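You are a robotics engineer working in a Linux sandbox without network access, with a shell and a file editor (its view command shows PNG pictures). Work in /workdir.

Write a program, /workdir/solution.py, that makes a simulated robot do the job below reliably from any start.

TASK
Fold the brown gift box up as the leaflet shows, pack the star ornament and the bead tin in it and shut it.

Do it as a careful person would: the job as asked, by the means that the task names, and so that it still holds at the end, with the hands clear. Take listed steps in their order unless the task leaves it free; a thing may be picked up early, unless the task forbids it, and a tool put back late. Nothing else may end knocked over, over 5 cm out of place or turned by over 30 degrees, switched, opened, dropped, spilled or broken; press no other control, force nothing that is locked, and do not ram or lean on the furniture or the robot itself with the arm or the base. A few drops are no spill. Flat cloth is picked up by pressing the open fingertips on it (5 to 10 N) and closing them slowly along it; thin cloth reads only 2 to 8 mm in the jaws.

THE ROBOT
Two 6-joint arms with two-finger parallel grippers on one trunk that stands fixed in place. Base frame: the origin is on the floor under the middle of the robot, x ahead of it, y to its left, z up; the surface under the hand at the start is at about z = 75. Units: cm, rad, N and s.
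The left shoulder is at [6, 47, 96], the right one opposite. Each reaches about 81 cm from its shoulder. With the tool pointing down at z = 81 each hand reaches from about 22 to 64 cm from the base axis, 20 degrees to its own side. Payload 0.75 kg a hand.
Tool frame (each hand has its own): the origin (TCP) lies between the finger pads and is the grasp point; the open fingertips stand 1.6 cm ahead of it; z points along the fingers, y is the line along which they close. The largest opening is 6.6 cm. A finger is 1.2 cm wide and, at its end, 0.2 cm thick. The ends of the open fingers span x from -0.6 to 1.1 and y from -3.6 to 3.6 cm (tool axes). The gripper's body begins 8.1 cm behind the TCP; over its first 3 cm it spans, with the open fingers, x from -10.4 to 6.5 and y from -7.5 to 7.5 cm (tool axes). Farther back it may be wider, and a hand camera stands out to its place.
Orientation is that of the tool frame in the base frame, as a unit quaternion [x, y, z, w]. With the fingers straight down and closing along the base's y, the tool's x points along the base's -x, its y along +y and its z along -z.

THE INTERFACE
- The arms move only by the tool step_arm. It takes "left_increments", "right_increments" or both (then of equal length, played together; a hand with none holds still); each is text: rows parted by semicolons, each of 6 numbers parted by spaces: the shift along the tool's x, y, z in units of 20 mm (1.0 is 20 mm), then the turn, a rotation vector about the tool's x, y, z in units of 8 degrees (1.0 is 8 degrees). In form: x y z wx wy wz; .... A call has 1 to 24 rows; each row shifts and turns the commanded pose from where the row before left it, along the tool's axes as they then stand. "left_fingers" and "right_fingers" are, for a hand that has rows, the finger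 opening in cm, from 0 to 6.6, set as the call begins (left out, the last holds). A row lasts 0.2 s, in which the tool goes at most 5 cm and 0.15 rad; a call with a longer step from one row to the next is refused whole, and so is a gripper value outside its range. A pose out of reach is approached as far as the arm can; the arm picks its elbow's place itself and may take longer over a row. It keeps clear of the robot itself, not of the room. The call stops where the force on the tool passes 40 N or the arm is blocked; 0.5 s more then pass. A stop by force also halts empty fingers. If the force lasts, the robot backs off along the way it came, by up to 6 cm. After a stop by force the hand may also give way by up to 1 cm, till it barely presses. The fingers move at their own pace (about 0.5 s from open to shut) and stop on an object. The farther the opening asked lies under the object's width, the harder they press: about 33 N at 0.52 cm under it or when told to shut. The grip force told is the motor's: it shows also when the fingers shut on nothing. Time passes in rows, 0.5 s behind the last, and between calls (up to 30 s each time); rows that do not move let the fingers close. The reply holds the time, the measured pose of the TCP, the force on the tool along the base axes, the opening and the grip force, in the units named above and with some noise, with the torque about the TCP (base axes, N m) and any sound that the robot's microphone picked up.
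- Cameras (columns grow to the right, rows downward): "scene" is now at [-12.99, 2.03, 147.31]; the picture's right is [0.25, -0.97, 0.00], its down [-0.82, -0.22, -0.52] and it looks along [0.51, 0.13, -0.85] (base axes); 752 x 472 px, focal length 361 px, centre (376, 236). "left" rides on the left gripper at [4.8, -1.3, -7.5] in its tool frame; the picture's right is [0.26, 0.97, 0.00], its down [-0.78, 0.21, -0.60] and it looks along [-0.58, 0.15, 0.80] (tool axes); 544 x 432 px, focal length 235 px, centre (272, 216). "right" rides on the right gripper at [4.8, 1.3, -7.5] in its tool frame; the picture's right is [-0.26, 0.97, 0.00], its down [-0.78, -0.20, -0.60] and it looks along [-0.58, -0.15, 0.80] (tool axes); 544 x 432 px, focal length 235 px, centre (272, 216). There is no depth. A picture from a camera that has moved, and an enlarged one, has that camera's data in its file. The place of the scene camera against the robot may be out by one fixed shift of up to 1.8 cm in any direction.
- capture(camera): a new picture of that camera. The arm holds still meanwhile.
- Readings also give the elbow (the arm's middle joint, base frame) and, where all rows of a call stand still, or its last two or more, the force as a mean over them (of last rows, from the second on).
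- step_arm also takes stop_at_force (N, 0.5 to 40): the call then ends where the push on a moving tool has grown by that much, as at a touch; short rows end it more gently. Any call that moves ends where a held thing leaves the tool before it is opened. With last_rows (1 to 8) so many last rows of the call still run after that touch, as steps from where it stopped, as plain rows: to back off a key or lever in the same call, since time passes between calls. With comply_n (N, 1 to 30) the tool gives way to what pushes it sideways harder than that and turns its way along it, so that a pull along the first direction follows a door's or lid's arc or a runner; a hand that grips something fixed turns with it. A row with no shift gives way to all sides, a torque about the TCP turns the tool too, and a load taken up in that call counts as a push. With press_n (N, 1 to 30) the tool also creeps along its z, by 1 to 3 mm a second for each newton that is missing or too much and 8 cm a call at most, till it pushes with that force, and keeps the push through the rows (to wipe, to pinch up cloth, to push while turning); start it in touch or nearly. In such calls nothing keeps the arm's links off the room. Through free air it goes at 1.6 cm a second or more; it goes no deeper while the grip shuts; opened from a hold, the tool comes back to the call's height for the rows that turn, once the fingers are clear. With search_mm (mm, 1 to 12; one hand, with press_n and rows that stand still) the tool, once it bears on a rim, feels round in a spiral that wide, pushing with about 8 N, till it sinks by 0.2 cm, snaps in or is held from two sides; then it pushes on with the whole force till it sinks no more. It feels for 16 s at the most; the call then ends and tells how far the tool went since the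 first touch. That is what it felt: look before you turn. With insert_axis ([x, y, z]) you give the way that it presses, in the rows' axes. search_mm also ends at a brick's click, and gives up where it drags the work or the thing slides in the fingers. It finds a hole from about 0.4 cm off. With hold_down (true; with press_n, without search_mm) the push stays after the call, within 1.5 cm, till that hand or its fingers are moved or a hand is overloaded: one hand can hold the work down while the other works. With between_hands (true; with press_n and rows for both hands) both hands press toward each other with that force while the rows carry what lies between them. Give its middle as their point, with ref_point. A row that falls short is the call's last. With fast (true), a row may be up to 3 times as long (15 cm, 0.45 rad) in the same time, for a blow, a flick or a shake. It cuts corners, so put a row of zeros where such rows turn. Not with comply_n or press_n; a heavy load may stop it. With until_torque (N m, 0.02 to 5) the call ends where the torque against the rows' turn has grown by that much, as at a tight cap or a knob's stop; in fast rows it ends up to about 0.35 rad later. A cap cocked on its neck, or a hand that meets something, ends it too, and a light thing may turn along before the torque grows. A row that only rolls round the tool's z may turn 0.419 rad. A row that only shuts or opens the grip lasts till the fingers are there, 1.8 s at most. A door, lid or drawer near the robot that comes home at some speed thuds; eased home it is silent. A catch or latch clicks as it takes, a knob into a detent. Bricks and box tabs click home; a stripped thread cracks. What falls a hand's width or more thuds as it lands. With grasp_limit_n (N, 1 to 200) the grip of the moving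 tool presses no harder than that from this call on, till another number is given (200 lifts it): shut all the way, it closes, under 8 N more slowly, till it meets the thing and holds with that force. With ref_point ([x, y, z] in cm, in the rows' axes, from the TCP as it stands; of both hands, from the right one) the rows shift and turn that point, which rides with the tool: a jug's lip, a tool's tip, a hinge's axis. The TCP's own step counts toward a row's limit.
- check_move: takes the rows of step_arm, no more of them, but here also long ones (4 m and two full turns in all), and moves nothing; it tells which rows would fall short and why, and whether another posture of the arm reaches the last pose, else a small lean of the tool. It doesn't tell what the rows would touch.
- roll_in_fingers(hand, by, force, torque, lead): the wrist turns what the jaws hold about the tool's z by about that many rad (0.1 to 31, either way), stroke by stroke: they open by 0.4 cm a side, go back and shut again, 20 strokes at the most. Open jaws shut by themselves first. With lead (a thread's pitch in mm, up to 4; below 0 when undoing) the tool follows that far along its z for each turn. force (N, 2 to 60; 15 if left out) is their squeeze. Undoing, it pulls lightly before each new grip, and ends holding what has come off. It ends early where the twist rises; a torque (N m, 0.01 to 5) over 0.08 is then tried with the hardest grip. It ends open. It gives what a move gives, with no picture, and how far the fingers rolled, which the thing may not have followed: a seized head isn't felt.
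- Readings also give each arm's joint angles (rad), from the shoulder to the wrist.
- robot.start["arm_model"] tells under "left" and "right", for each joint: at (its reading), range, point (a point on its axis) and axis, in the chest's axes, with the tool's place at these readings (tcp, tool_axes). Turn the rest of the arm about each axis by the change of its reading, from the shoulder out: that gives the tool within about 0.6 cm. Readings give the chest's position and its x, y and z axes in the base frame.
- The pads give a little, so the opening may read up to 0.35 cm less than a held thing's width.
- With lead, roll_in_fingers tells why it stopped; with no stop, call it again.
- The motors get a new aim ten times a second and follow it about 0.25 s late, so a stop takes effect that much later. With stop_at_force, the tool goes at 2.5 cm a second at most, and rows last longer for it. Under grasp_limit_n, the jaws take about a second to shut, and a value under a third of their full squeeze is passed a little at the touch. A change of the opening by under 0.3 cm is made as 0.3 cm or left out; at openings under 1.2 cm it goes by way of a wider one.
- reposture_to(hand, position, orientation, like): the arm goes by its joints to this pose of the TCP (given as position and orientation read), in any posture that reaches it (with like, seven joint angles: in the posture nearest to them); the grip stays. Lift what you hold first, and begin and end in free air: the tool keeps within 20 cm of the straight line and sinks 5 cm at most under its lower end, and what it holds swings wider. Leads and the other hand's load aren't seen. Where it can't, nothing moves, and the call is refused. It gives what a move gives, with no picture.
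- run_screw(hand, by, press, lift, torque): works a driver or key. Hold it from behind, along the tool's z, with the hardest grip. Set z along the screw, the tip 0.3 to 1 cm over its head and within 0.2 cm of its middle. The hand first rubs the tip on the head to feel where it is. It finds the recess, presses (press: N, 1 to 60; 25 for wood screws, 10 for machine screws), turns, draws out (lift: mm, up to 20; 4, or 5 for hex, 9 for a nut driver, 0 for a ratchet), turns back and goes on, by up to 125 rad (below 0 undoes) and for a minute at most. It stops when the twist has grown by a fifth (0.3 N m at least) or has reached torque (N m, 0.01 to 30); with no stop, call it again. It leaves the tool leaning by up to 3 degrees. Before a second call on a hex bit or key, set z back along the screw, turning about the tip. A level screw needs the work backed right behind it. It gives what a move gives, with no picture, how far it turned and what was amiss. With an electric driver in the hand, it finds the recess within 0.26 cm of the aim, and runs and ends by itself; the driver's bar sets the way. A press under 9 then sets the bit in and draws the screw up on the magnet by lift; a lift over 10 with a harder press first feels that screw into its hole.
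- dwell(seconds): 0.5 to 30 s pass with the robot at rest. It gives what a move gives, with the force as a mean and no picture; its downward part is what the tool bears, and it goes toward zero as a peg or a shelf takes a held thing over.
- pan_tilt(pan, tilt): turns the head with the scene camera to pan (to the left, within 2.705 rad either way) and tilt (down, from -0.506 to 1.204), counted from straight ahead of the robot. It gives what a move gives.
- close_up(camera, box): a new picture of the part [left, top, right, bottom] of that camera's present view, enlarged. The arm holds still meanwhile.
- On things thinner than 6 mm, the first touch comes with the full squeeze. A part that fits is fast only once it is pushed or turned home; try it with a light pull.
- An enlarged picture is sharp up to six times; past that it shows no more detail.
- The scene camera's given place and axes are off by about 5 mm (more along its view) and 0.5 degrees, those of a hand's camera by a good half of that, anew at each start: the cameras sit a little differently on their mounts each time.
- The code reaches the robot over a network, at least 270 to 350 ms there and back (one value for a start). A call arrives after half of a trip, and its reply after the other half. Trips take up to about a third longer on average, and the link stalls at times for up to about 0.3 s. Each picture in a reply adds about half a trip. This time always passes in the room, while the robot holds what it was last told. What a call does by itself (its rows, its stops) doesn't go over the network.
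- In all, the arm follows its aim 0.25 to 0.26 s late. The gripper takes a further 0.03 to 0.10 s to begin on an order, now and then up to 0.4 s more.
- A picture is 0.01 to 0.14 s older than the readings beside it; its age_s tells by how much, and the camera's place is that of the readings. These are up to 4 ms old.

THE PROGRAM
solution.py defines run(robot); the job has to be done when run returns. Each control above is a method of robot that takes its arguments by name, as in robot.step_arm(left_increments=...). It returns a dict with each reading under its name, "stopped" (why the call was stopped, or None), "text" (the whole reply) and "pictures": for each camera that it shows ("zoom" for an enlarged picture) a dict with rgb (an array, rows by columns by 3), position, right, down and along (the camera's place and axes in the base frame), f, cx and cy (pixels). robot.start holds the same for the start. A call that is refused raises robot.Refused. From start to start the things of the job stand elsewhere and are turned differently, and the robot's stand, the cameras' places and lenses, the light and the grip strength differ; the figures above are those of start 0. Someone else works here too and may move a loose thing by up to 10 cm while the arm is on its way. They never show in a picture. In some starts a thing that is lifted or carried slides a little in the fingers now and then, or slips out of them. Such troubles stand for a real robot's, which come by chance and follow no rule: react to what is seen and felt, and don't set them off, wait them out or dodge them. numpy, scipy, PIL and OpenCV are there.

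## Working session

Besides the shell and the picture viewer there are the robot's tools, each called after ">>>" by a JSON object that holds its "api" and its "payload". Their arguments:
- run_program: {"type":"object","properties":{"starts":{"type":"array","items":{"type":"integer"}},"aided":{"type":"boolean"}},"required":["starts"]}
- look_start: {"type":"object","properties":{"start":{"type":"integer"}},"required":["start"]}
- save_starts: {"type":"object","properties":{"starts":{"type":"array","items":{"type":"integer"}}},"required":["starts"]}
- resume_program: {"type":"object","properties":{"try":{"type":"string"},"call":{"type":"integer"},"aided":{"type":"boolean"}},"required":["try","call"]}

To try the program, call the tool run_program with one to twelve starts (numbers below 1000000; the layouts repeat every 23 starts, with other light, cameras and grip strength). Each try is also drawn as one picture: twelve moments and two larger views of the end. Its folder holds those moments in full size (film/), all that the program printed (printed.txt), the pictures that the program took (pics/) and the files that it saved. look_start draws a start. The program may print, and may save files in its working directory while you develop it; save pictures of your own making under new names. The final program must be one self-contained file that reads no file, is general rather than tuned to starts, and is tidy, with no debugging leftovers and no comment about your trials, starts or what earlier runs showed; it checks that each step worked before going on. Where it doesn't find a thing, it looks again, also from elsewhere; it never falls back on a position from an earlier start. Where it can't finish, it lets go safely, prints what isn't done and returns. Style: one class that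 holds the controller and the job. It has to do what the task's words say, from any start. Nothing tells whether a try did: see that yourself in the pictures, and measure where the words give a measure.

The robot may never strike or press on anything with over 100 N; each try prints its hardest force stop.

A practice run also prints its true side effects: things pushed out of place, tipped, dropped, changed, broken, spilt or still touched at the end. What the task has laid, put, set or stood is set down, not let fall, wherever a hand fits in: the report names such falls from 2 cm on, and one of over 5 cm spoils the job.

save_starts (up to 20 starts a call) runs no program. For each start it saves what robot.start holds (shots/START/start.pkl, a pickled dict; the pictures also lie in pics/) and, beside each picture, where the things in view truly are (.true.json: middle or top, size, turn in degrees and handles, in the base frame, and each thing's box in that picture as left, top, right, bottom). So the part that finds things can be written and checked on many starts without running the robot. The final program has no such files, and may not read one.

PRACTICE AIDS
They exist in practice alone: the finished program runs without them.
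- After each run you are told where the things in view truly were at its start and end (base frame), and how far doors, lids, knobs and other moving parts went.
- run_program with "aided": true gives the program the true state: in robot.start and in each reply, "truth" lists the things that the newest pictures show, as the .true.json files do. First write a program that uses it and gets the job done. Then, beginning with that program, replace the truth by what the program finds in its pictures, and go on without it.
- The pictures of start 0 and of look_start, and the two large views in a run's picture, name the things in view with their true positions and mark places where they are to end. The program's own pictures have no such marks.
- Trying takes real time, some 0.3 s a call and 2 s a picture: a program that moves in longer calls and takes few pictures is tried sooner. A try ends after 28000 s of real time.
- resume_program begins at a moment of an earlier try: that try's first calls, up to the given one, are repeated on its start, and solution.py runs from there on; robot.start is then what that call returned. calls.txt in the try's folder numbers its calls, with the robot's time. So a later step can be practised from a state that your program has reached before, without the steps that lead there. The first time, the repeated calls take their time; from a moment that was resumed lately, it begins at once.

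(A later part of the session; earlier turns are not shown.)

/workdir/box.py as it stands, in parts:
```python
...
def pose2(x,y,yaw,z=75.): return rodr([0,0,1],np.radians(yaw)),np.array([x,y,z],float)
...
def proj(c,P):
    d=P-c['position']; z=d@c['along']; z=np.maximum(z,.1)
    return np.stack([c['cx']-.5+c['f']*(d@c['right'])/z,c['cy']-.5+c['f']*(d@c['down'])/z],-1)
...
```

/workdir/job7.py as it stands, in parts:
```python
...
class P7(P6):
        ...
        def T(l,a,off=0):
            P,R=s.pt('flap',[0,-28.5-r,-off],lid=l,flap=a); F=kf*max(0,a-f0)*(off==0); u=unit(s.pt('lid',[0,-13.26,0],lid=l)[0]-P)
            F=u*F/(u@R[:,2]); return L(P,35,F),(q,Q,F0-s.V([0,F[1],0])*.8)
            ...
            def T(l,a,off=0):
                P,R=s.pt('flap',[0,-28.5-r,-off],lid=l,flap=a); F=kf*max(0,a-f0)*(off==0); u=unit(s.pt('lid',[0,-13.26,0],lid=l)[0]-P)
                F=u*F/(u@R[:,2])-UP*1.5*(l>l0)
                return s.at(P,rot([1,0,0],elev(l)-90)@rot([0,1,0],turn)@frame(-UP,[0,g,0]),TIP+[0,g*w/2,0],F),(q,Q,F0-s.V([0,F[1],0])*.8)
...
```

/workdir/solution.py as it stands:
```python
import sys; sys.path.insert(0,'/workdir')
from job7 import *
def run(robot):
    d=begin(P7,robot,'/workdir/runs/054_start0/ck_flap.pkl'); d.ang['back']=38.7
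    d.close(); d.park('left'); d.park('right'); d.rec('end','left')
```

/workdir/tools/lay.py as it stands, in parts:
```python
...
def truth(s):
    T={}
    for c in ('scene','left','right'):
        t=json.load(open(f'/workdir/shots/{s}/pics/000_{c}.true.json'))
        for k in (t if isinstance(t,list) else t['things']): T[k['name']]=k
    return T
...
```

```bash
cd /workdir && ls runs/056_start0 runs/056_start0/pics | head -70; cat runs/056_start0/printed.txt | cut -c1-220; cat runs/046_start0/printed.txt | cut -c1-200
```

```text
runs/056_start0:
calls.txt
ck_in.pkl
ck_lean.pkl
film
film.png
moves.pkl
pics
printed.txt
r72.pkl
r72.png
r73.pkl
r73.png
r74.pkl
r74.png
r75.pkl
r75.png
r76.pkl
r76.png
r77.pkl
r77.png
r78.pkl
r78.png
r79.pkl
r79.png
r80.pkl
r80.png
r81.pkl
r81.png
r82.pkl
r82.png
r83.pkl
r83.png
r84.pkl
r84.png
r85.pkl
r85.png
r86.pkl
r86.png
r87.pkl
r87.png
r88.pkl
r88.png
r89.pkl
r89.png
solution.py

runs/056_start0/pics:
471_right.json
471_right.png
474_left.json
474_left.png
481_scene.json
481_scene.png
482_left.json
482_left.png
485_right.json
485_right.png
488_scene.json
488_scene.png
489_right.json
489_right.png
491_scene.json
491_scene.png
492_right.json
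492_right.png
494_scene.json
494_scene.png
495_right.json
495_right.png
tuck left (1, 0, -15) margin 0.32 gap 9.0 cost 0.8
holder [37.3, -3.4, 75.2] -170.0 0 top=84 back=39 op 0.0 miss [-0.1   0.19 -0.32]
push right (1, 0) margin 0.45 gap 9.0 cost 0.0
push [37.3, -3.4, 75.2] -170.0 0 back=75 lid=22 bearL=88 bearR=88 op 4.8 miss [0.1  0.26 0.44]
push [37.3, -3.4, 75.2] -170.0 0 back=87 lid=24 bearL=89 bearR=89 op 4.8 miss [-0.1   0.45  0.37]
push [37.3, -3.3, 75.1] -170.0 0 back=90 lid=27 op 4.76 miss [-0.15  0.36  0.38]
push [37.4, -3.3, 75.1] -170.0 0 lid=37 op 4.76 miss [-0.01  0.35  0.57]
push [37.4, -3.3, 75.1] -170.0 0 lid=50 wingR=86 op 4.76 miss [-0.03  0.37  0.89]
free [37.4, -3.3, 75.1] -170.0 0  op 0.0 miss [ 0.06 -0.21 -0.02]
CKPT lean call 444 t 792.6
tuck left (1, 10) margin 0.33 gap 9.0 cost 0.8
tuck [37.4, -3.3, 75.1] -169.0 0 lid=52 flap=106 op 3.43 miss [-0.1  -0.02 -0.26]
tuck [37.4, -3.3, 75.1] -169.0 0 lid=68 flap=108 op 3.35 miss [-0.58 -0.26 -0.18]
tuck [37.5, -3.3, 75.1] -170.0 0 lid=78 flap=113 op 3.39 miss [-0.46 -0.6   0.41]
let [37.6, -2.9, 75.1] -170.0 0 back=88 lid=85 flap=93 op 3.35 miss [-0.18  0.11 -0.35]
down None None None lid=88 flap=90 op 3.35 miss [-0.24  0.18 -0.54]
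off None None None  op 3.35 miss [-0.06 -0.08 -0.16]
CKPT in call 469 t 818.2
pressed None None None back=89 lid=94 flap=86 op 0.0 miss [-0.31  0.36 -0.61]
off None None None  op 0.0 miss [-0.3   0.32 -0.62]
done None None None  op 0.0 miss [-0.07  0.03  0.  ]
later None None None  op 0.0 miss [-0.07  0.03  0.  ]
end None None None  op 0.0 miss [-0.47  0.26 -0.06]
bearR (0.19487676104387175, 'right') (1, 0)
bearL (0.08411904091649003, 'right') (1, 0)
holder left [  0.    16.     0.     0.   270.     0.54   4.38   7.6    5.11]
rest box [36.7, -5.8, 75.2] -160.0 0 sideR=79 bearR=85 op 2.5 0.0 miss [ 0.21  0.28 -0.3 ]
rest box [36.7, -5.8, 75.1] -161.0 0 sideL=78 bearL=84 bearR=85 op 2.5 0.0 miss [-0.22  0.02 -0.28]
CKPT bear call 124 t 268.8
inner site left 0.0 -25 1 margin 0.11
rolled box [36.6, -5.7, 75.2] -161.0 0 top=13 inner=35 sideL=78 bearL=84 sideR=79 bearR=85 op 5.26 5.6 miss [-0.09  0.1  -0.41]
rest box [36.7, -5.8, 75.2] -161.0 0 top=2 inner=14 sideL=78 bearL=84 sideR=79 bearR=85 op 6.36 0.1 miss [ 0.04 -0.13 -0.13]
inner site left 0.0 -25 1 margin 0.11
rolled box [36.6, -5.7, 75.2] -161.0 0 top=5 inner=60 sideL=78 bearL=84 sideR=79 bearR=85 op 4.64 8.3 miss [-0.08  0.21 -0.47]
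rest box [36.7, -5.9, 75.2] -161.0 0 top=3 inner=30 sideL=78 bearL=84 sideR=79 bearR=85 op 6.08 0.0 miss [ 0.02 -0.04 -0.09]
CKPT inner call 149 t 318.3
fearR (0.15554851158702476, 'left') (1, 0)
fearL (0.17595816852688986, 'left') (-1, 8)
holder right [  0.   -16.     0.     0.   270.     0.54   8.51   7.6    3.82]
rest box [36.6, -6.0, 75.2] -160.0 0 top=3 inner=30 bearL=84 sideR=79 fearR=86 bearR=85 op 2.5 0.0 miss [-0.06 -0.39  0.16]
rest box [36.4, -6.3, 75.2] -159.0 0 top=3 inner=30 sideL=78 fearL=82 bearL=84 fearR=86 bearR=85 op 2.5 0.1 miss [-0.31  0.05 -0.17]
CKPT fear call 184 t 398.3
frontup 0.12391093246332363 (1, 10, 1)
held box [36.5, -6.4, 75.2] -159.0 0 top=2 inner=40 sideL=78 fearL=81 bearL=84 sideR=79 fearR=85 bearR=85 op 0.2 32.8 miss [ 0.03 -0.43  0.25]
carried box [35.8, -7.3, 75.2] -165.0 0 front=3 top=11 inner=60 sideL=78 fearL=81 bearL=84 sideR=79 fearR=85 bearR=85 op 0.2 32.9 miss [-0.11 -0.14  0.09]
holder right [  0.    -2.    25.    50.   135.     0.34   2.68   6.16   1.33]
curled box [35.9, -7.3, 75.1] -165.0 0 top=10 inner=95 sideL=78 fearL=81 bearL=84 sideR=79 fearR=85 bearR=85 op 0.2 33.0 miss [ 0.24 -0.03 -0.21]
top box [35.9, -7.3, 75.1] -165.0 0 front=52 top=4 inner=49 sideL=78 fearL=81 bearL=84 sideR=79 fearR=85 bearR=85 op 0.2 32.9 miss [ 0.17 -0.24  0.11]
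rest box [35.9, -7.3, 75.1] -165.0 0 front=26 top=3 inner=52 sideL=78 fearL=81 bearL=84 sideR=79 fearR=85 bearR=85 op 2.5 0.2 miss [-0.27 -0.37 -0.12]
CKPT front call 208 t 437.9
roll 0.19578766343876153 (1, 10, 0)
up box [35.9, -7.4, 75.1] -165.0 0 front=89 top=3 inner=52 sideL=77 fearL=89 bearL=84 sideR=78 fearR=89 bearR=85 op 0.0 26.0 miss [ 0.26 -0.24  0.56]
rest box [35.9, -7.4, 75.1] -165.0 0 front=49 top=3 inner=52 sideL=77 fearL=82 bearL=84 sideR=78 fearR=86 bearR=85 op 0.0 25.8 miss [ 0.2  -0.1  -0.02]
CKPT front2 call 221 t 460.5
upright (0.5, 1, 10, 0.5229152360562126, np.float64(3.5607760177185854)) [0.18 0.25]
over box [35.8, -7.4, 75.1] -165.0 0 front=48 top=3 inner=52 sideL=77 fearL=82 bearL=84 sideR=78 fearR=86 bearR=85 op 6.59 0.1 miss [-0.08  0.02 -0.11]
on box [35.8, -7.4, 75.1] -165.0 0 front=48 top=3 inner=52 sideL=77 fearL=82 bearL=84 sideR=78 fearR=86 bearR=85 op 6.59 0.1 miss [-0.   -0.06 -0.05]
side 84 5.5 box [35.6, -7.4, 75.1] -165.0 0 front=48 top=3 inner=52 sideL=75 fearL=82 bearL=84 sideR=80 fearR=86 bearR=85 op 5.42 0.0 miss [-0.05 -0.13  0.03]
side 88 4.9 box [35.4, -7.5, 75.1] -165.0 0 front=48 top=3 inner=52 sideL=76 fearL=82 bearL=85 sideR=83 fearR=86 bearR=87 op 4.84 0.0 miss [0.13 0.04 0.09]
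side 91 4.8 box [35.4, -7.5, 75.1] -165.0 0 front=48 top=3 inner=52 sideL=76 fearL=82 bearL=85 sideR=84 fearR=86 bearR=87 op 4.84 0.0 miss [ 0.44 -0.1   0.27]
pressed box [35.2, -7.5, 75.1] -165.0 0 front=48 top=3 inner=52 sideL=76 fearL=82 bearL=83 sideR=84 fearR=86 bearR=86 op 4.8 0.1 miss [ 0.3  -0.12  0.26]
CKPT upright call 236 t 475.5
roll 0.18536263470595432 (1, 10, 0)
[50.  3. 52.] 5.6 box [35.1, -7.5, 75.1] -165.0 0 front=51 top=3 inner=52 sideL=76 fearL=82 bearL=83 sideR=84 fearR=86 bearR=86 op 5.58 0.0 miss [ 0.04 -0.   -0.04]
[66.  5. 58.] 5.6 box [35.1, -7.5, 75.1] -165.0 0 front=66 top=3 inner=58 sideL=76 fearL=82 bearL=83 sideR=84 fearR=86 bearR=86 op 5.58 0.0 miss [0.21 0.06 0.03]
[80.  6. 64.] 5.6 box [35.1, -7.5, 75.1] -165.0 0 front=76 top=5 inner=70 sideL=76 fearL=86 bearL=82 sideR=84 fearR=87 bearR=86 op 5.58 0.0 miss [ 0.19  0.22 -0.19]
[85.  8. 78.] 5.6 box [35.1, -7.5, 75.1] -165.0 0 front=82 top=8 inner=82 sideL=76 fearL=90 bearL=82 sideR=84 fearR=88 bearR=86 op 5.62 0.3 miss [ 0.24  0.17 -0.23]
[86. 10. 95.] 5.4 box [35.1, -7.5, 75.1] -165.0 0 front=88 top=7 inner=83 sideL=77 fearL=99 bearL=82 sideR=84 fearR=89 bearR=85 op 5.34 1.5 miss [ 0.27 -0.39  0.63]
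[ 86.  11. 112.] 3.4 box [35.1, -7.5, 75.1] -165.0 0 front=92 top=4 inner=87 sideL=78 fearL=104 bearL=81 sideR=84 fearR=120 bearR=84 op 3.59 7.3 miss [ 0.27 -0.4   1.35]
[ 87.  13. 128.] 2.7 box [35.1, -7.5, 75.1] -165.0 0 front=93 top=5 inner=88 sideL=80 fearL=106 bearL=80 sideR=84 fearR=131 bearR=84 op 3.31 19.3 miss [ 0.29 -0.76  2.15]
[ 88.  17. 140.] 1.9 box [35.1, -7.5, 75.1] -165.0 0 front=93 top=3 inner=93 sideL=80 fearL=105 bearL=80 sideR=84 fearR=126 bearR=83 op 3.2 29.8 miss [ 0.3  -1.04  2.71]
[ 89  55 118] 1.3 box [35.1, -7.5, 75.1] -165.0 0 front=92 top=2 inner=96 sideL=81 fearL=104 bearL=79 sideR=84 fearR=123 bearR=83 op 2.69 32.9 miss [ 0.28 -1.03  3.32]
[90 90 90] 1.0 box [35.1, -7.5, 75.1] -165.0 0 front=92 top=2 inner=97 sideL=82 fearL=104 bearL=79 sideR=85 fearR=123 bearR=83 op 2.61 32.8 miss [ 0.28 -1.12  3.76]
shut box [35.1, -7.5, 75.1] -165.0 0 front=92 top=2 inner=98 sideL=82 fearL=103 bearL=78 sideR=86 fearR=122 bearR=82 op 2.5 32.9 miss [ 0.32 -1.06  3.73]
rest box [35.0, -7.4, 75.1] -165.0 0 front=53 top=3 inner=57 sideL=82 fearL=82 bearL=76 sideR=86 fearR=86 bearR=81 op 2.5 0.1 miss [ 0.3   0.13 -0.36]
CKPT rolled call 263 t 508.2
```

```bash
cd /workdir && for r in 035 047 048 050 051 053 054; do echo == $r; cat runs/${r}_start0/printed.txt | cut -c1-190 | sed 's/box \[/[/' ; done; cat runs/053_start0/solution.py runs/051_start0/solution.py runs/042_start0/solution.py
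```

```text
== 035
 [42.7, -3.7, 75.1] 168.0 0 {}
sideR site right -6 0 1 margin 0.17
rolled [42.5, -3.6, 75.1] 168.0 0 {'sideR': 44.0} op 5.11 5.3 miss [-0.32 -0.01 -0.47]
rest [42.6, -3.6, 75.1] 168.0 0 {'sideR': 20.0} op 6.08 0.1 miss [-0.23  0.27  0.03]
sideR site right -6 0 1 margin 0.17
rolled [42.5, -3.6, 75.1] 168.0 0 {'sideR': 63.1} op 4.33 8.9 miss [-0.25 -0.07 -0.47]
rest [42.5, -3.5, 75.1] 168.0 0 {'sideR': 32.5} op 5.81 0.0 miss [-0.32  0.08 -0.01]
sideR site right -6 0 1 margin 0.17
gathered [42.6, -3.5, 75.3] 168.0 1 {'sideR': 87.4} op 0.2 33.6 miss [-0.02  0.12  0.2 ]
r 2.432690044932136
top [39.1, -4.4, 75.1] 175.0 0 {'bearR': -1.2, 'sideR': 135.3, 'sideL': 1.1, 'fearR': -1.1} op 0.2 33.1 miss [-0.19  0.18  0.04]
rest [37.0, -5.1, 75.2] -165.0 0 {'bearR': -1.3, 'sideR': 78.6, 'fearR': -1.2, 'sideL': 1.1} op 2.5 0.0 miss [ 0.03 -0.04  0.02]
CKPT sideR call 51 t 107.0
sideL site left -6 -5 1 margin 0.12
rolled [36.9, -5.0, 75.2] -165.0 0 {'sideL': 42.7, 'fearR': -1.1, 'sideR': 78.5, 'bearR': -1.2} op 5.03 4.8 miss [ 0.14  0.42 -0.54]
rest [36.3, -5.5, 75.2] -164.0 0 {'sideL': 19.2, 'sideR': 78.4, 'fearR': -1.1, 'bearR': -1.2} op 6.08 0.0 miss [ 0.27  0.19 -0.  ]
sideL site left -6 -5 1 margin 0.14
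rolled [36.1, -5.3, 75.1] -163.0 0 {'sideL': 63.5, 'fearR': -1.1, 'sideR': 78.3, 'bearR': -1.2} op 4.37 8.8 miss [ 0.01  0.44 -0.54]
rest [35.8, -5.3, 75.2] -162.0 0 {'sideL': 33.2, 'sideR': 78.2, 'fearR': -1.1, 'bearR': -1.2} op 5.85 0.1 miss [0.35 0.1  0.09]
sideL site left -6 0 1 margin 0.12
gathered [35.7, -5.4, 75.4] -162.0 1 {'sideL': 86.8, 'fearR': -1.1, 'sideR': 77.9, 'bearR': -1.2} op 0.2 33.3 miss [-0.11  0.23  0.1 ]
r 2.2834899402220175
top [36.3, -5.6, 75.1] -160.0 0 {'sideL': 134.7, 'fearR': -1.1, 'sideR': 77.8, 'bearR': -1.2} op 0.2 32.7 miss [ 0.09  0.14 -0.17]
rest [36.7, -5.8, 75.2] -160.0 0 {'sideL': 78.1, 'sideR': 77.8, 'bearR': -1.2} op 2.5 0.0 miss [ 0.1 -0.   0.2]
CKPT sides call 90 t 186.4
bearR (0.19487676104387175, 'right') (1, 0)
bearL (0.08411904091649003, 'right') (1, 0)
holder left [  0.    16.     0.     0.   270.     0.54   4.33   7.6 ]
held [36.7, -5.8, 75.2] -160.0 0 {'sideR': 77.9} op 0.2 33.3 miss [0.14 0.23 0.02]
top [36.7, -5.8, 75.1] -161.0 0 {'bearR': 145.6, 'sideR': 77.4, 'sideL': 78.0} op 0.2 33.3 miss [0.09 0.35 0.02]
rest [36.6, -5.8, 75.2] -161.0 0 {'bearR': 84.9, 'sideR': 76.9} op 2.5 0.1 miss [ 0.03  0.21 -0.07]
held [36.5, -5.9, 75.2] -161.0 0 {'sideL': 78.6, 'bearR': 84.9} op 0.2 32.8 miss [-0.19  0.23 -0.43]
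top [36.4, -5.9, 75.3] -161.0 1 {'bearL': 141.2, 'sideL': 75.3, 'back': -1.3, 'bearR': 84.9, 'sideR': 76.9} op 0.23 33.2 miss [-0.18  0.02 -0.01]
rest [36.3, -5.9, 75.2] -162.0 0 {'bearL': 82.4, 'sideL': 74.7, 'bearR': 84.9} op 2.5 0.2 miss [ 0.08 -0.15 -0.16]
CKPT bear call 125 t 264.1
fearR (0.1221628258927332, 'left') (1, 0)
fearL (0.13461380918296675, 'left') (-1, 8)
holder right [  5.   -16.     0.     0.   270.     0.45   8.96   7.6 ]
held [36.4, -5.8, 75.2] -162.0 0 {'bearL': 82.3, 'sideR': 76.9, 'bearR': 84.8} op 0.2 33.3 miss [ 0.07  0.03 -0.13]
top [36.4, -5.7, 75.2] -162.0 0 {'fearR': 144.4, 'sideR': 76.1, 'bearL': 82.3, 'bearR': 84.8} op 0.2 32.7 miss [ 0.19 -0.11 -0.06]
rest [36.3, -5.8, 75.2] -162.0 0 {'fearR': 84.3, 'bearL': 82.3, 'sideR': 75.3, 'bearR': 84.8} op 2.5 0.1 miss [-0.02  0.17 -0.04]
held [36.2, -5.9, 75.2] -162.0 0 {'bearL': 82.3, 'sideL': 75.3, 'bearR': 84.7, 'fearR': 84.2} op 0.2 32.9 miss [-0.24 -0.15 -0.21]
top [36.1, -6.3, 75.2] -160.0 0 {'fearL': 139.0, 'sideL': 69.2, 'bearL': 82.3, 'bearR': 84.7, 'fearR': 84.2} op 0.23 33.5 miss [-0.18  0.18 -0.12]
rest [36.0, -6.6, 75.2] -159.0 0 {'fearL': 80.9, 'bearL': 82.3, 'sideL': 65.3, 'bearR': 84.7} op 2.5 0.0 miss [ 0.22 -0.08  0.1 ]
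CKPT fear call 161 t 339.4
== 047
upright (0.5, 1, 10, 0.5229152360562126, np.float64(3.5607760177185854)) [0.18 0.25]
over [35.8, -7.4, 75.1] -165.0 0 front=48 top=3 inner=52 sideL=77 fearL=82 bearL=84 sideR=78 fearR=86 bearR=85 op 6.59 0.1 miss [ 0.04 -0.05  0.03]
on [35.8, -7.4, 75.1] -165.0 0 front=48 top=3 inner=52 sideL=78 fearL=82 bearL=79 sideR=80 fearR=86 bearR=80 op 6.51 0.0 miss [-0.09 -0.43 -0.27]
close 1 [35.8, -7.4, 75.1] -165.0 0 front=48 top=3 inner=52 sideL=81 fearL=82 bearL=77 sideR=83 fearR=86 bearR=77 op 6.08 0.2 miss [-0.1  -0.62 -0.27]
close 2 [35.7, -7.4, 75.1] -165.0 0 front=48 top=3 inner=52 sideL=84 fearL=82 bearL=76 sideR=86 fearR=86 bearR=75 op 5.62 0.1 miss [-0.11 -0.75 -0.31]
close 3 [35.7, -7.4, 75.1] -165.0 0 front=47 top=3 inner=52 sideL=86 fearL=84 bearL=76 sideR=89 fearR=86 bearR=76 op 5.15 0.1 miss [-0.15 -0.74 -0.35]
close 4 [35.7, -7.4, 75.1] -165.0 0 front=47 top=3 inner=52 sideL=89 fearL=86 bearL=76 sideR=91 fearR=88 bearR=76 op 4.68 0.0 miss [-0.15 -0.72 -0.39]
close 5 [35.7, -7.4, 75.2] -165.0 0 front=47 top=3 inner=52 sideL=90 fearL=87 bearL=77 sideR=92 fearR=88 bearR=77 op 4.37 0.0 miss [-0.2  -0.67 -0.28]
CKPT upright call 240 t 480.9
roll 0.19238812132654481 (1, 10, 0)
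[50.  3. 52.] 5.6 [35.7, -7.4, 75.2] -165.0 0 front=50 top=3 inner=52 sideL=90 fearL=87 bearL=77 sideR=92 fearR=89 bearR=77 op 5.58 0.0 miss [0.08 0.02 0.07]
[66.  5. 58.] 5.6 [35.7, -7.4, 75.2] -165.0 0 front=66 top=3 inner=59 sideL=90 fearL=88 bearL=77 sideR=92 fearR=89 bearR=77 op 5.58 0.1 miss [0.14 0.04 0.08]
[80.  6. 64.] 5.6 [35.7, -7.4, 75.2] -165.0 0 front=76 top=6 inner=70 sideL=90 fearL=89 bearL=77 sideR=92 fearR=89 bearR=77 op 5.58 0.1 miss [ 0.18  0.3  -0.2 ]
[85.  8. 78.] 5.6 [35.7, -7.4, 75.1] -165.0 0 front=81 top=8 inner=84 sideL=90 fearL=89 bearL=78 sideR=92 fearR=89 bearR=77 op 5.62 0.5 miss [ 0.23  0.32 -0.33]
[86. 10. 95.] 5.4 [35.7, -7.4, 75.1] -165.0 0 front=82 top=10 inner=104 sideL=90 fearL=89 bearL=78 sideR=92 fearR=89 bearR=77 op 5.3 0.2 miss [ 0.23  0.39 -0.59]
[ 86.  11. 112.] 3.4 [35.7, -7.4, 75.1] -165.0 0 front=83 top=11 inner=119 sideL=90 fearL=89 bearL=78 sideR=92 fearR=89 bearR=77 op 3.39 0.5 miss [ 0.25  0.28 -0.54]
[ 87.  13. 128.] 2.7 [35.7, -7.4, 75.1] -165.0 0 front=89 top=10 inner=133 sideL=90 fearL=90 bearL=78 sideR=92 fearR=90 bearR=77 op 2.54 0.8 miss [ 0.3   0.06 -0.26]
[ 88.  17. 140.] 1.9 [35.7, -7.4, 75.1] -165.0 0 front=90 top=17 inner=137 sideL=90 fearL=90 bearL=78 sideR=92 fearR=90 bearR=78 op 1.79 8.6 miss [ 0.3  -0.09  0.17]
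[ 89  55 118] 1.3 [35.7, -7.4, 75.1] -165.0 0 front=91 top=26 inner=134 sideL=90 fearL=90 bearL=78 sideR=92 fearR=90 bearR=77 op 1.56 17.1 miss [ 0.32 -0.26  0.72]
[90 90 90] 1.0 [35.7, -7.4, 75.1] -165.0 0 front=91 top=37 inner=130 sideL=90 fearL=90 bearL=78 sideR=92 fearR=90 bearR=78 op 1.29 17.6 miss [ 0.3  -0.27  1.07]
shut [35.7, -7.4, 75.1] -165.0 0 front=91 top=50 inner=126 sideL=90 fearL=90 bearL=78 sideR=92 fearR=90 bearR=78 op 0.97 32.8 miss [ 0.29 -0.1   0.9 ]
rest [35.5, -7.1, 75.6] -164.0 3 front=52 top=24 inner=78 back=3 sideL=90 fearL=88 bearL=76 sideR=92 fearR=88 bearR=77 op 2.5 0.1 miss [ 0.36  0.07 -0.28]
CKPT rolled call 268 t 510.2
== 048
roll 0.16849549413373313 (1, 10, 5, ((-6, 7.65, 5.8), 0, 0, 135), np.float64(2.9267249493440968), np.float64(0.5004851143224058), np.float64(6.476695436923402))
[50.  3. 52.] 5.6 [35.7, -7.4, 75.2] -165.0 0 front=51 top=3 inner=52 sideL=90 fearL=87 bearL=77 sideR=92 fearR=89 bearR=77 op 5.58 0.0 miss [0.15 0.01 0.05]
[68.  5. 58.] 5.6 [35.7, -7.4, 75.2] -165.0 0 front=68 top=3 inner=59 sideL=90 fearL=88 bearL=77 sideR=92 fearR=89 bearR=77 op 5.58 0.1 miss [ 0.27  0.14 -0.06]
[82.  6. 64.] 5.6 [35.7, -7.4, 75.2] -165.0 0 front=78 top=6 inner=71 sideL=90 fearL=89 bearL=77 sideR=92 fearR=89 bearR=77 op 5.58 0.0 miss [ 0.31  0.28 -0.37]
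[87.  8. 78.] 5.6 [35.7, -7.4, 75.1] -165.0 0 front=84 top=8 inner=85 sideL=90 fearL=89 bearL=78 sideR=92 fearR=89 bearR=77 op 5.58 0.2 miss [ 0.34  0.38 -0.4 ]
[88. 10. 95.] 5.4 [35.7, -7.4, 75.1] -165.0 0 front=85 top=10 inner=102 sideL=90 fearL=89 bearL=78 sideR=92 fearR=90 bearR=77 op 5.3 0.1 miss [ 0.34  0.34 -0.48]
[ 88.  11. 112.] 3.3 [35.7, -7.4, 75.1] -165.0 0 front=87 top=11 inner=117 sideL=90 fearL=89 bearL=78 sideR=92 fearR=90 bearR=77 op 3.31 0.6 miss [ 0.38  0.31 -0.42]
[ 88.  13. 128.] 2.7 [35.7, -7.4, 75.1] -165.0 0 front=89 top=11 inner=134 sideL=90 fearL=90 bearL=78 sideR=92 fearR=90 bearR=78 op 2.73 0.8 miss [ 0.49  0.16 -0.42]
[ 89.  17. 138.] 2.1 [35.7, -7.4, 75.1] -165.0 0 front=90 top=13 inner=138 sideL=90 fearL=90 bearL=78 sideR=92 fearR=90 bearR=77 op 2.11 3.5 miss [ 0.49 -0.03 -0.05]
[ 90  35 130] 1.6 [35.7, -7.4, 75.1] -165.0 0 front=90 top=21 inner=136 sideL=90 fearL=90 bearL=78 sideR=92 fearR=90 bearR=77 op 1.79 12.6 miss [ 0.47 -0.09  0.27]
[ 90  55 125] 0.9 [35.7, -7.4, 75.1] -165.0 0 front=91 top=32 inner=133 sideL=90 fearL=90 bearL=78 sideR=92 fearR=90 bearR=77 op 1.44 28.8 miss [ 0.49 -0.32  0.62]
shut [35.7, -7.4, 75.1] -165.0 0 front=91 top=42 inner=129 sideL=90 fearL=90 bearL=78 sideR=92 fearR=90 bearR=78 op 1.21 20.1 miss [ 0.49 -0.18  0.6 ]
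CKPT shut call 266 t 506.1
free [35.8, -7.4, 75.3] -165.0 1 front=91 top=54 inner=124 back=-1 sideL=91 fearL=90 bearL=79 sideR=92 fearR=90 bearR=78 op 0.82 33.3 miss [ 0.54 -0.05  0.59]
over [35.8, -7.4, 75.3] -165.0 1 front=90 top=58 inner=121 back=-1 sideL=91 fearL=90 sideR=92 fearR=90 bearR=78 op 0.0 3.8 miss [-0.08  0.    0.06]
CKPT over call 276 t 522.1
F8 [35.8, -7.4, 75.3] -165.0 1 front=90 top=58 inner=121 back=-1 sideL=91 fearL=90 sideR=92 fearR=90 bearR=78 op 0.0 4.0 miss [-0.22 -0.16 -0.06]
F14 [35.8, -7.4, 75.3] -165.0 1 front=90 top=59 inner=121 back=-2 sideL=91 fearL=90 sideR=92 fearR=90 bearR=78 op 0.0 4.2 miss [-0.21 -0.14  0.04]
F20 [35.8, -7.4, 75.3] -165.0 1 front=90 top=59 inner=120 back=-2 sideL=91 fearL=90 sideR=92 fearR=90 bearR=78 op 0.0 3.9 miss [-0.21 -0.13  0.16]
F25 [35.8, -7.4, 75.3] -165.0 1 front=90 top=59 inner=120 back=-2 sideL=91 fearL=90 sideR=92 fearR=90 bearR=78 op 0.0 3.9 miss [-0.2  -0.12  0.24]
eased [35.9, -7.3, 75.3] -165.0 1 front=89 top=74 inner=97 back=-1 sideL=88 fearL=90 sideR=88 fearR=90 bearR=78 op 0.0 3.5 miss [-0.2  -0.13  0.12]
shut [35.9, -7.3, 75.2] -165.0 0 front=90 top=70 inner=108 sideL=88 fearL=90 sideR=88 fearR=90 bearR=78 op 0.0 4.1 miss [-0.18 -0.23  0.11]
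up [35.9, -7.3, 75.2] -165.0 0 front=90 top=70 inner=110 sideL=88 fearL=90 sideR=88 fearR=90 bearR=78 op 0.0 4.0 miss [-0.13  0.    0.22]
open [35.8, -6.9, 75.2] -165.0 0 front=88 top=51 inner=101 sideL=87 fearL=89 sideR=87 fearR=89 bearR=78 op 0.0 3.8 miss [-0.14  0.01  0.31]
CKPT rolled call 292 t 537.6
== 050
free [90.5, 58.2, 121.2, 90.6, 91.8, 90.0, 90.0] [-0.3  1.  -1.7] [0.1 0.2 1.3] 0.78 [-6.18  7.68  6.56] None
press [90.5, 58.5, 120.9, 90.6, 91.8, 90.0, 90.0] [-2.5 -3.2 17.7] [-0.7 -0.1  0.9] 0.78 [-6.22  7.68  5.56] None
G [90.1, 67.9, 112.1, 90.4, 91.6, 90.0, 90.0] [-1.6 -3.5 17.2] [-4.   3.9 12.6] 0.86 [-6.18  7.59  5.51] None
TEXT ['heard: click, click']
20 [89.7, 80.4, 100.0, 88.8, 91.4, 90.0, 90.0] [ 0.1 -0.9 21.4] [-2.5  2.2 11.1] 0.9 [-6.17  7.57  5.35] None
25 [89.7, 81.5, 98.9, 88.8, 91.3, 90.0, 90.0] [ 0.8  1.6 26.4] [-2.8  3.8 10.8] 0.9 [-6.17  7.57  5.34] None
30 [89.9, 88.8, 91.7, 89.1, 91.3, 90.0, 90.0] [ 0.9  0.2 29.4] [-1.5  1.  10.3] 0.9 [-6.16  7.52  5.26] None
35 [89.9, 89.8, 90.7, 89.2, 91.3, 90.0, 90.0] [ 1.6  2.9 35.9] [-1.9  0.7 10.3] 0.9 [-6.16  7.5   5.24] None
TEXT ['stopped in row 3 (right hand): the force on the tool passed its limit at 44 N (the readings are from after the stop); the commanded pose is now the measured one']
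40 [89.9, 90.3, 90.3, 89.2, 91.3, 90.0, 90.0] [-0.4 -0.1  1.3] [-2.5  4.6 -0.1] 0.9 [-6.15  7.49  5.27] None
open [89.5, 88.9, 90.3, 89.2, 91.3, 90.0, 89.6] [ 1.4  0.8 -0.6] [ 4.6 -5.7 -1.6] 2.96 [-6.15  7.51  5.29] None
up [89.4, 88.9, 90.3, 89.2, 91.3, 90.0, 89.6] [-0.1  1.1 -1.9] [ 5.7 -5.6 -0.9] 2.96 [-5.62  7.34  8.95] None
== 051
TEXT ['heard: click, click']
clicked [36.2, -7.2, 75.2] -166.0 0 front=89 top=88 inner=91 sideL=89 bearL=79 sideR=91 bearR=78 op 0.0 3.8 miss [-0.1  -0.1   0.01]
hold left (1, 0, 0) margin 0.31 gap 9.0 cost 0.1
front held [36.3, -7.2, 75.1] -166.0 0 front=90 top=88 inner=93 sideL=89 bearL=79 sideR=91 bearR=78 op 0.86 33.0 miss [0.11 0.07 0.12]
CKPT click call 296 t 554.1
backup right (1, 0, 0) margin 0.48 gap 5.0 cost 0.0
tilted [36.9, -2.3, 78.6] -170.0 25 front=90 top=88 inner=93 back=-2 sideL=89 bearL=79 sideR=91 bearR=78 op 4.02 0.0 miss [-0.28  0.32 -0.01]
held [36.9, -2.3, 78.7] -170.0 25 front=90 top=88 inner=93 lid=-2 sideL=89 bearL=79 sideR=91 bearR=78 op 0.0 25.4 miss [ 0.1   0.28 -0.13]
down [37.3, -3.1, 75.2] -170.0 0 front=90 top=88 inner=93 sideL=89 fearL=90 bearL=79 sideR=91 bearR=78 op 0.0 25.6 miss [-0.14  0.28 -0.09]
top [37.3, -3.1, 75.2] -170.0 0 front=90 top=88 inner=93 sideL=89 bearL=79 sideR=91 bearR=78 op 0.0 25.8 miss [-0.1   0.14 -0.15]
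lid [37.3, -3.2, 75.2] -170.0 0 front=90 top=88 inner=93 sideL=89 bearL=79 sideR=91 bearR=78 op 0.0 26.3 miss [ 0.17  0.09 -0.03]
rest [37.3, -3.2, 75.2] -170.0 0 front=90 top=88 inner=93 sideL=89 bearL=79 sideR=91 bearR=78 op 3.51 0.0 miss [ 0.04  0.01 -0.28]
CKPT back call 313 t 584.6
Traceback (most recent call last):
  File "solution.py", line 7, in run
    d.wing('wingR'); d.wing('wingL'); ckpt(d,'wings')
    ~~~~~~^^^^^^^^^
  File "/workdir/job6.py", line 52, in wing
    f=s.choose(name,h,((1,-1),(0,8,16,24,32)),make,balls(other(h),s.goal(other(h))))
  File "/workdir/job6.py", line 17, in choose
    print(tag,h,best[2],'margin %.2f gap %.1f cost %.1f'%best[3:]); return best[1]
                ~~~~^^^
TypeError: 'NoneType' object is not subscriptable
== 053
bearR (0.5497097946053708, 'right') (1, 0)
TEXT ['right hand out of reach, approached as far as the arm can: row 19 (row 19: the arm would meet the other arm; short by 0.3 cm and 0.07 rad)']
top [37.1, -3.2, 75.2] -170.0 0 front=90 top=88 inner=93 sideL=89 fearL=90 bearL=79 sideR=89 fearR=90 bearR=136 op 0.2 miss [ 0. -0.  0.]
TEXT ['right hand out of reach, approached as far as the arm can: row 1 (row 1: the arm would meet the other arm; short by 0.6 cm and 0.122 rad)']
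rest [37.1, -3.2, 75.2] -170.0 0 bearR=85 op 2.5 miss [-0.16 -0.15 -0.59]
bearL (0.26765450189876666, 'right') (1, 0)
top [38.0, -2.0, 75.2] -178.0 1 back=-1 bearL=144 op 0.2 miss [-0.53  0.36 -0.05]
rest [37.5, -2.9, 75.2] -171.0 0 bearL=85 op 2.5 miss [ 0.02  0.06 -0.07]
CKPT ears call 326 t 604.9
backup right (1, 30, -3) margin 0.09 gap 1.2 cost 2.1
held [36.9, -2.4, 78.7] -171.0 25  op 0.2 miss [-0.23  0.33 -0.05]
down [37.2, -2.8, 77.9] -171.0 18 front=90 lid=8 flap=-6 op 0.2 miss [-0.17  0.26  0.08]
down [37.2, -3.1, 76.7] -171.0 10 lid=11 op 0.2 miss [-0.17  0.13  0.12]
down [37.3, -3.2, 75.5] -171.0 2  op 0.2 miss [-0.2   0.06  0.12]
up [37.0, -3.3, 75.5] -171.0 2 back=61 flap=-5 bearL=88 bearR=87 op 0.2 miss [-0.36 -0.62 -0.09]
up [37.1, -3.3, 75.4] -171.0 1 back=87 lid=9 flap=-6 bearL=89 bearR=89 op 0.2 miss [-0.2  -0.63  0.07]
top [37.2, -3.3, 75.4] -171.0 2 back=88 lid=8 op 0.2 miss [-0.2  -0.63  0.07]
lid [37.3, -3.3, 75.2] -170.0 0 front=90 top=86 inner=94 back=87 lid=29 flap=5 op 0.2 miss [-0.14  0.06  0.83]
rest [37.1, -3.4, 75.1] -170.0 0 back=40 lid=15 flap=1 bearL=86 bearR=85 op 3.47 miss [-0.37 -0.66  0.26]
CKPT back call 359 t 657.0
wingR right (1, 8) margin 0.42 gap 17.7 cost 0.4
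top [37.3, -3.2, 75.2] -171.0 0 back=42 lid=8 flap=-21 wingR=146 op 0.39 miss [-0.38  0.09 -0.08]
rest [37.3, -3.3, 75.1] -171.0 0 back=41 lid=11 flap=-9 wingR=86 op 2.5 miss [-0.19 -0.1  -0.04]
wingL right (1, 16) margin 0.07 gap 16.3 cost 0.5
top [37.1, -3.5, 75.3] -171.0 1 lid=7 flap=-18 wingL=151 op 0.27 miss [ 0.01 -0.5   0.09]
rest [37.1, -3.5, 75.2] -170.0 0 lid=10 flap=-9 wingL=89 op 2.5 miss [-0.18 -0.21  0.28]
CKPT wings call 393 t 722.6
== 054
flap right (1, 0, 0) margin 0.35 gap 5.4 cost 0.0
held [37.1, -3.4, 75.2] -170.0 0  op 0.2 miss [ 0.05 -0.03  0.11]
top [37.3, -3.4, 75.2] -170.0 0 back=24 lid=13 flap=114 op 0.2 miss [0.46 0.6  0.25]
rest [37.3, -3.4, 75.1] -170.0 0 flap=65 op 2.96 miss [ 0.28  0.05 -0.08]
CKPT flap call 411 t 749.4
tuck left (1, 0, -15) margin 0.32 gap 9.0 cost 0.8
holder [37.3, -3.4, 75.1] -170.0 0 top=84 back=39 op 0.0 miss [-0.22  0.2  -0.3 ]
push right (1, 0) margin 0.37 gap 9.0 cost 0.0
push [37.3, -3.4, 75.2] -170.0 0 back=73 lid=22 bearL=88 bearR=88 op 6.16 miss [-0.04  0.27  0.3 ]
push [37.3, -3.4, 75.2] -170.0 0 back=86 lid=24 bearL=89 bearR=89 op 6.16 miss [-0.19  0.54  0.33]
push [37.3, -3.4, 75.1] -170.0 0 back=90 lid=28 bearL=90 bearR=90 op 6.2 miss [-0.31  0.64  0.25]
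push [37.3, -3.4, 75.1] -170.0 0 lid=40 op 6.24 miss [-0.21  0.31  0.05]
push [37.3, -3.4, 75.1] -170.0 0 lid=54 wingR=87 op 6.2 miss [-0.13  0.16  0.13]
free [37.4, -3.3, 75.1] -170.0 0  op 0.0 miss [-0.04 -0.25 -0.01]
CKPT lean call 444 t 792.5
tuck [37.4, -3.1, 75.1] -170.0 0 lid=53 flap=87 op 0.0 miss [ 0.34  0.06 -0.05]
tuck [37.4, -3.2, 75.1] -169.0 0 flap=110 op 0.0 miss [-0.22 -0.08 -0.34]
tuck [37.2, -3.0, 75.1] -170.0 0 flap=83 op 0.0 miss [-0.61 -0.82  0.51]
tuck [37.1, -2.9, 75.1] -170.0 0 lid=52 flap=66 op 0.0 miss [-0.63 -1.1   0.68]
let [37.1, -2.8, 75.1] -170.0 0 lid=49 wingR=86 op 0.0 miss [ 0.17 -0.14  0.09]
pressed [37.1, -1.3, 75.1] -167.0 0 back=78 lid=48 flap=89 bearL=89 bearR=89 op 0.0 miss [-0.33  0.38 -1.28]
off [37.1, -1.3, 75.1] -167.0 0  op 0.0 miss [-0.34  0.5  -1.44]
done [37.0, -0.7, 75.1] -168.0 0 back=59 lid=31 flap=67 bearL=87 bearR=87 op 0.0 miss [0.08 0.01 0.16]
later [37.0, -0.7, 75.1] -168.0 0  op 0.0 miss [0.08 0.01 0.16]
end [36.8, -0.4, 75.1] -169.0 0 back=47 lid=28 bearR=86 op 0.0 miss [-0.58  0.02  0.02]
import sys; sys.path.insert(0,'/workdir')
from job7 import *
def run(robot):
    d=begin(P7,robot,'/workdir/runs/051_start0/ck_click.pkl')
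    d.ear3('bearR',156); d.ear3('bearL',156); ckpt(d,'ears')
    d.backup(); ckpt(d,'back')
    d.wing('wingR'); d.wing('wingL'); ckpt(d,'wings')
import sys; sys.path.insert(0,'/workdir')
from job6 import *
def run(robot):
    d=begin(P6,robot,'/workdir/runs/048_start0/ck_over.pkl')
    d.click(); d.park('right'); d.holdfront(); d.carry('left',37,-3,10); ckpt(d,'click')
    d.backup(); ckpt(d,'back')
    d.wing('wingR'); d.wing('wingL'); ckpt(d,'wings')
    d.flap(); ckpt(d,'flap')
import sys; sys.path.insert(0,'/workdir')
from job4 import *
def run(robot):
    d=begin(N,robot,'/workdir/runs/035_start0/ck_sides.pkl')
    d.overside('sideL'); d.overside('sideR'); ckpt(d,'over')
    for pair,spots in ((('bearR','bearL'),[(x,y) for x in (0,-5,5) for y in (11,16)]),(('fearR','fearL'),[(x,y) for x in (0,-5,5) for y in (-16,-22)])):
        h='right' if pair[0][0]=='b' else 'left'
        if h=='left': d.raise_('inner',22); ckpt(d,'inner')
        P=[d.earplan(n,141,hands=[h]) for n in pair]
        for k in HANDS: d.park(k)
        d.holder(other(h),np.vstack([p[2] for p in P]),spots)
        for n,p in zip(pair,P): d.ear2(n,p[0],p[1],141)
        d.lift(other(h)); d.park(other(h)); ckpt(d,pair[0][:4])
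    d.frontup((36,-7,15)); ckpt(d,'front')
    d.roll(); ckpt(d,'rolled')
```

```bash
cd /workdir && df -h . | tail -1; cat runs/046_start0/solution.py; python - <<'E'
import pickle,numpy as np,cv2,box as BX
from tools.lay import truth
np.set_printoptions(precision=2,suppress=True,linewidth=220)
rows=[]
for s in range(23):
    d=pickle.load(open(f'shots/{s}/start.pkl','rb')); T=truth(s); b=T['brown gift box']; R,t=BX.pose2(*b['centre'][:2],b['yaw']-180)
    out=[]
    for cam in ('scene','left','right'):
        c=d['pictures'][cam]; im=cv2.GaussianBlur(c['rgb'].astype('f'),(0,0),1).reshape(-1,3)+1
        L=np.log(im); rg=L[:,0]-L[:,1]; gb=L[:,1]-L[:,2]
        green=(rg<-.25)&(gb>-.1)&(im[:,1]>40)
        P=np.array([(x,y,.3) for x in np.linspace(-4,4,6) for y in np.linspace(-24,5,14)])@R.T+t; uv=BX.proj(c,P); ok=(uv>0).all(1)&(uv[:,0]<c['rgb'].shape[1]-1)&(uv[:,1]<c['rgb'].shape[0]-1)
        i=uv[ok,1].astype(int)*c['rgb'].shape[1]+uv[ok,0].astype(int); i=i[(rg[i]>0.05)&(im[i,0]>70)]
        dark=(im.max(1)<70)&(im.max(1)>25)&(np.abs(rg)<.15)&(np.abs(gb)<.15)
        f=lambda m:np.r_[np.median(rg[m]),np.median(gb[m]),np.median(im[m,1])] if len(rg[m])>5 else np.full(3,np.nan)
        out+=[f(i),f(green),f(dark)[:2]]
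    rows.append(np.concatenate(out))
rows=np.array(rows); 
for k,n in enumerate(('scene','left','right')): print(n,'card rg gb G | mat rg gb G | dark'); print(np.nanmin(rows[:,8*k:8*k+8],0)); print(np.nanmax(rows[:,8*k:8*k+8],0))
E
ls runs/*/pics | grep zoom | head
```

```text
/dev/vda        252G  2.5G   79G   4% /
import sys; sys.path.insert(0,'/workdir')
from job4 import *
def run(robot):
    d=begin(N,robot,'/workdir/runs/035_start0/ck_sides.pkl')
    for pair,spots in ((('bearR','bearL'),[(x,y) for x in (0,-5,5) for y in (11,16)]),(('fearR','fearL'),[(x,y) for x in (0,-5,5) for y in (-16,-22)])):
        h='right' if pair[0][0]=='b' else 'left'
        if h=='left': d.raise_('inner',22); ckpt(d,'inner')
        P=[d.earplan(n,147,hands=[h]) for n in pair]
        for k in HANDS: d.park(k)
        d.holder(other(h),np.vstack([p[2] for p in P]),spots)
        for n,p in zip(pair,P): d.ear2(n,p[0],p[1],147)
        d.lift(other(h)); d.park(other(h)); ckpt(d,pair[0][:4])
    d.frontup((36,-7,15)); ckpt(d,'front')
    d.roll(1); d.lift('right',7); ckpt(d,'front2')
    d.upright(); ckpt(d,'upright')
    d.roll(2); ckpt(d,'rolled')
scene card rg gb G | mat rg gb G | dark
[  0.11   0.23 106.46  -0.52   0.15  86.01  -0.06  -0.06]
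[  0.23   0.41 206.61  -0.38   0.31 148.69   0.08   0.09]
left card rg gb G | mat rg gb G | dark
[  0.07   0.25 111.88  -0.65   0.16 100.23  -0.11  -0.01]
[  0.21   0.39 204.56  -0.38   0.57 180.6    0.09   0.1 ]
right card rg gb G | mat rg gb G | dark
[  0.12   0.24 111.64  -0.5    0.15  74.83  -0.06  -0.02]
[  0.21   0.38 194.12  -0.38   0.28 141.93   0.09   0.13]
001_zoom.json
001_zoom.png
006_zoom.json
006_zoom.png
001_zoom.json
001_zoom.png
002_zoom.json
002_zoom.png
003_zoom.json
003_zoom.png
```

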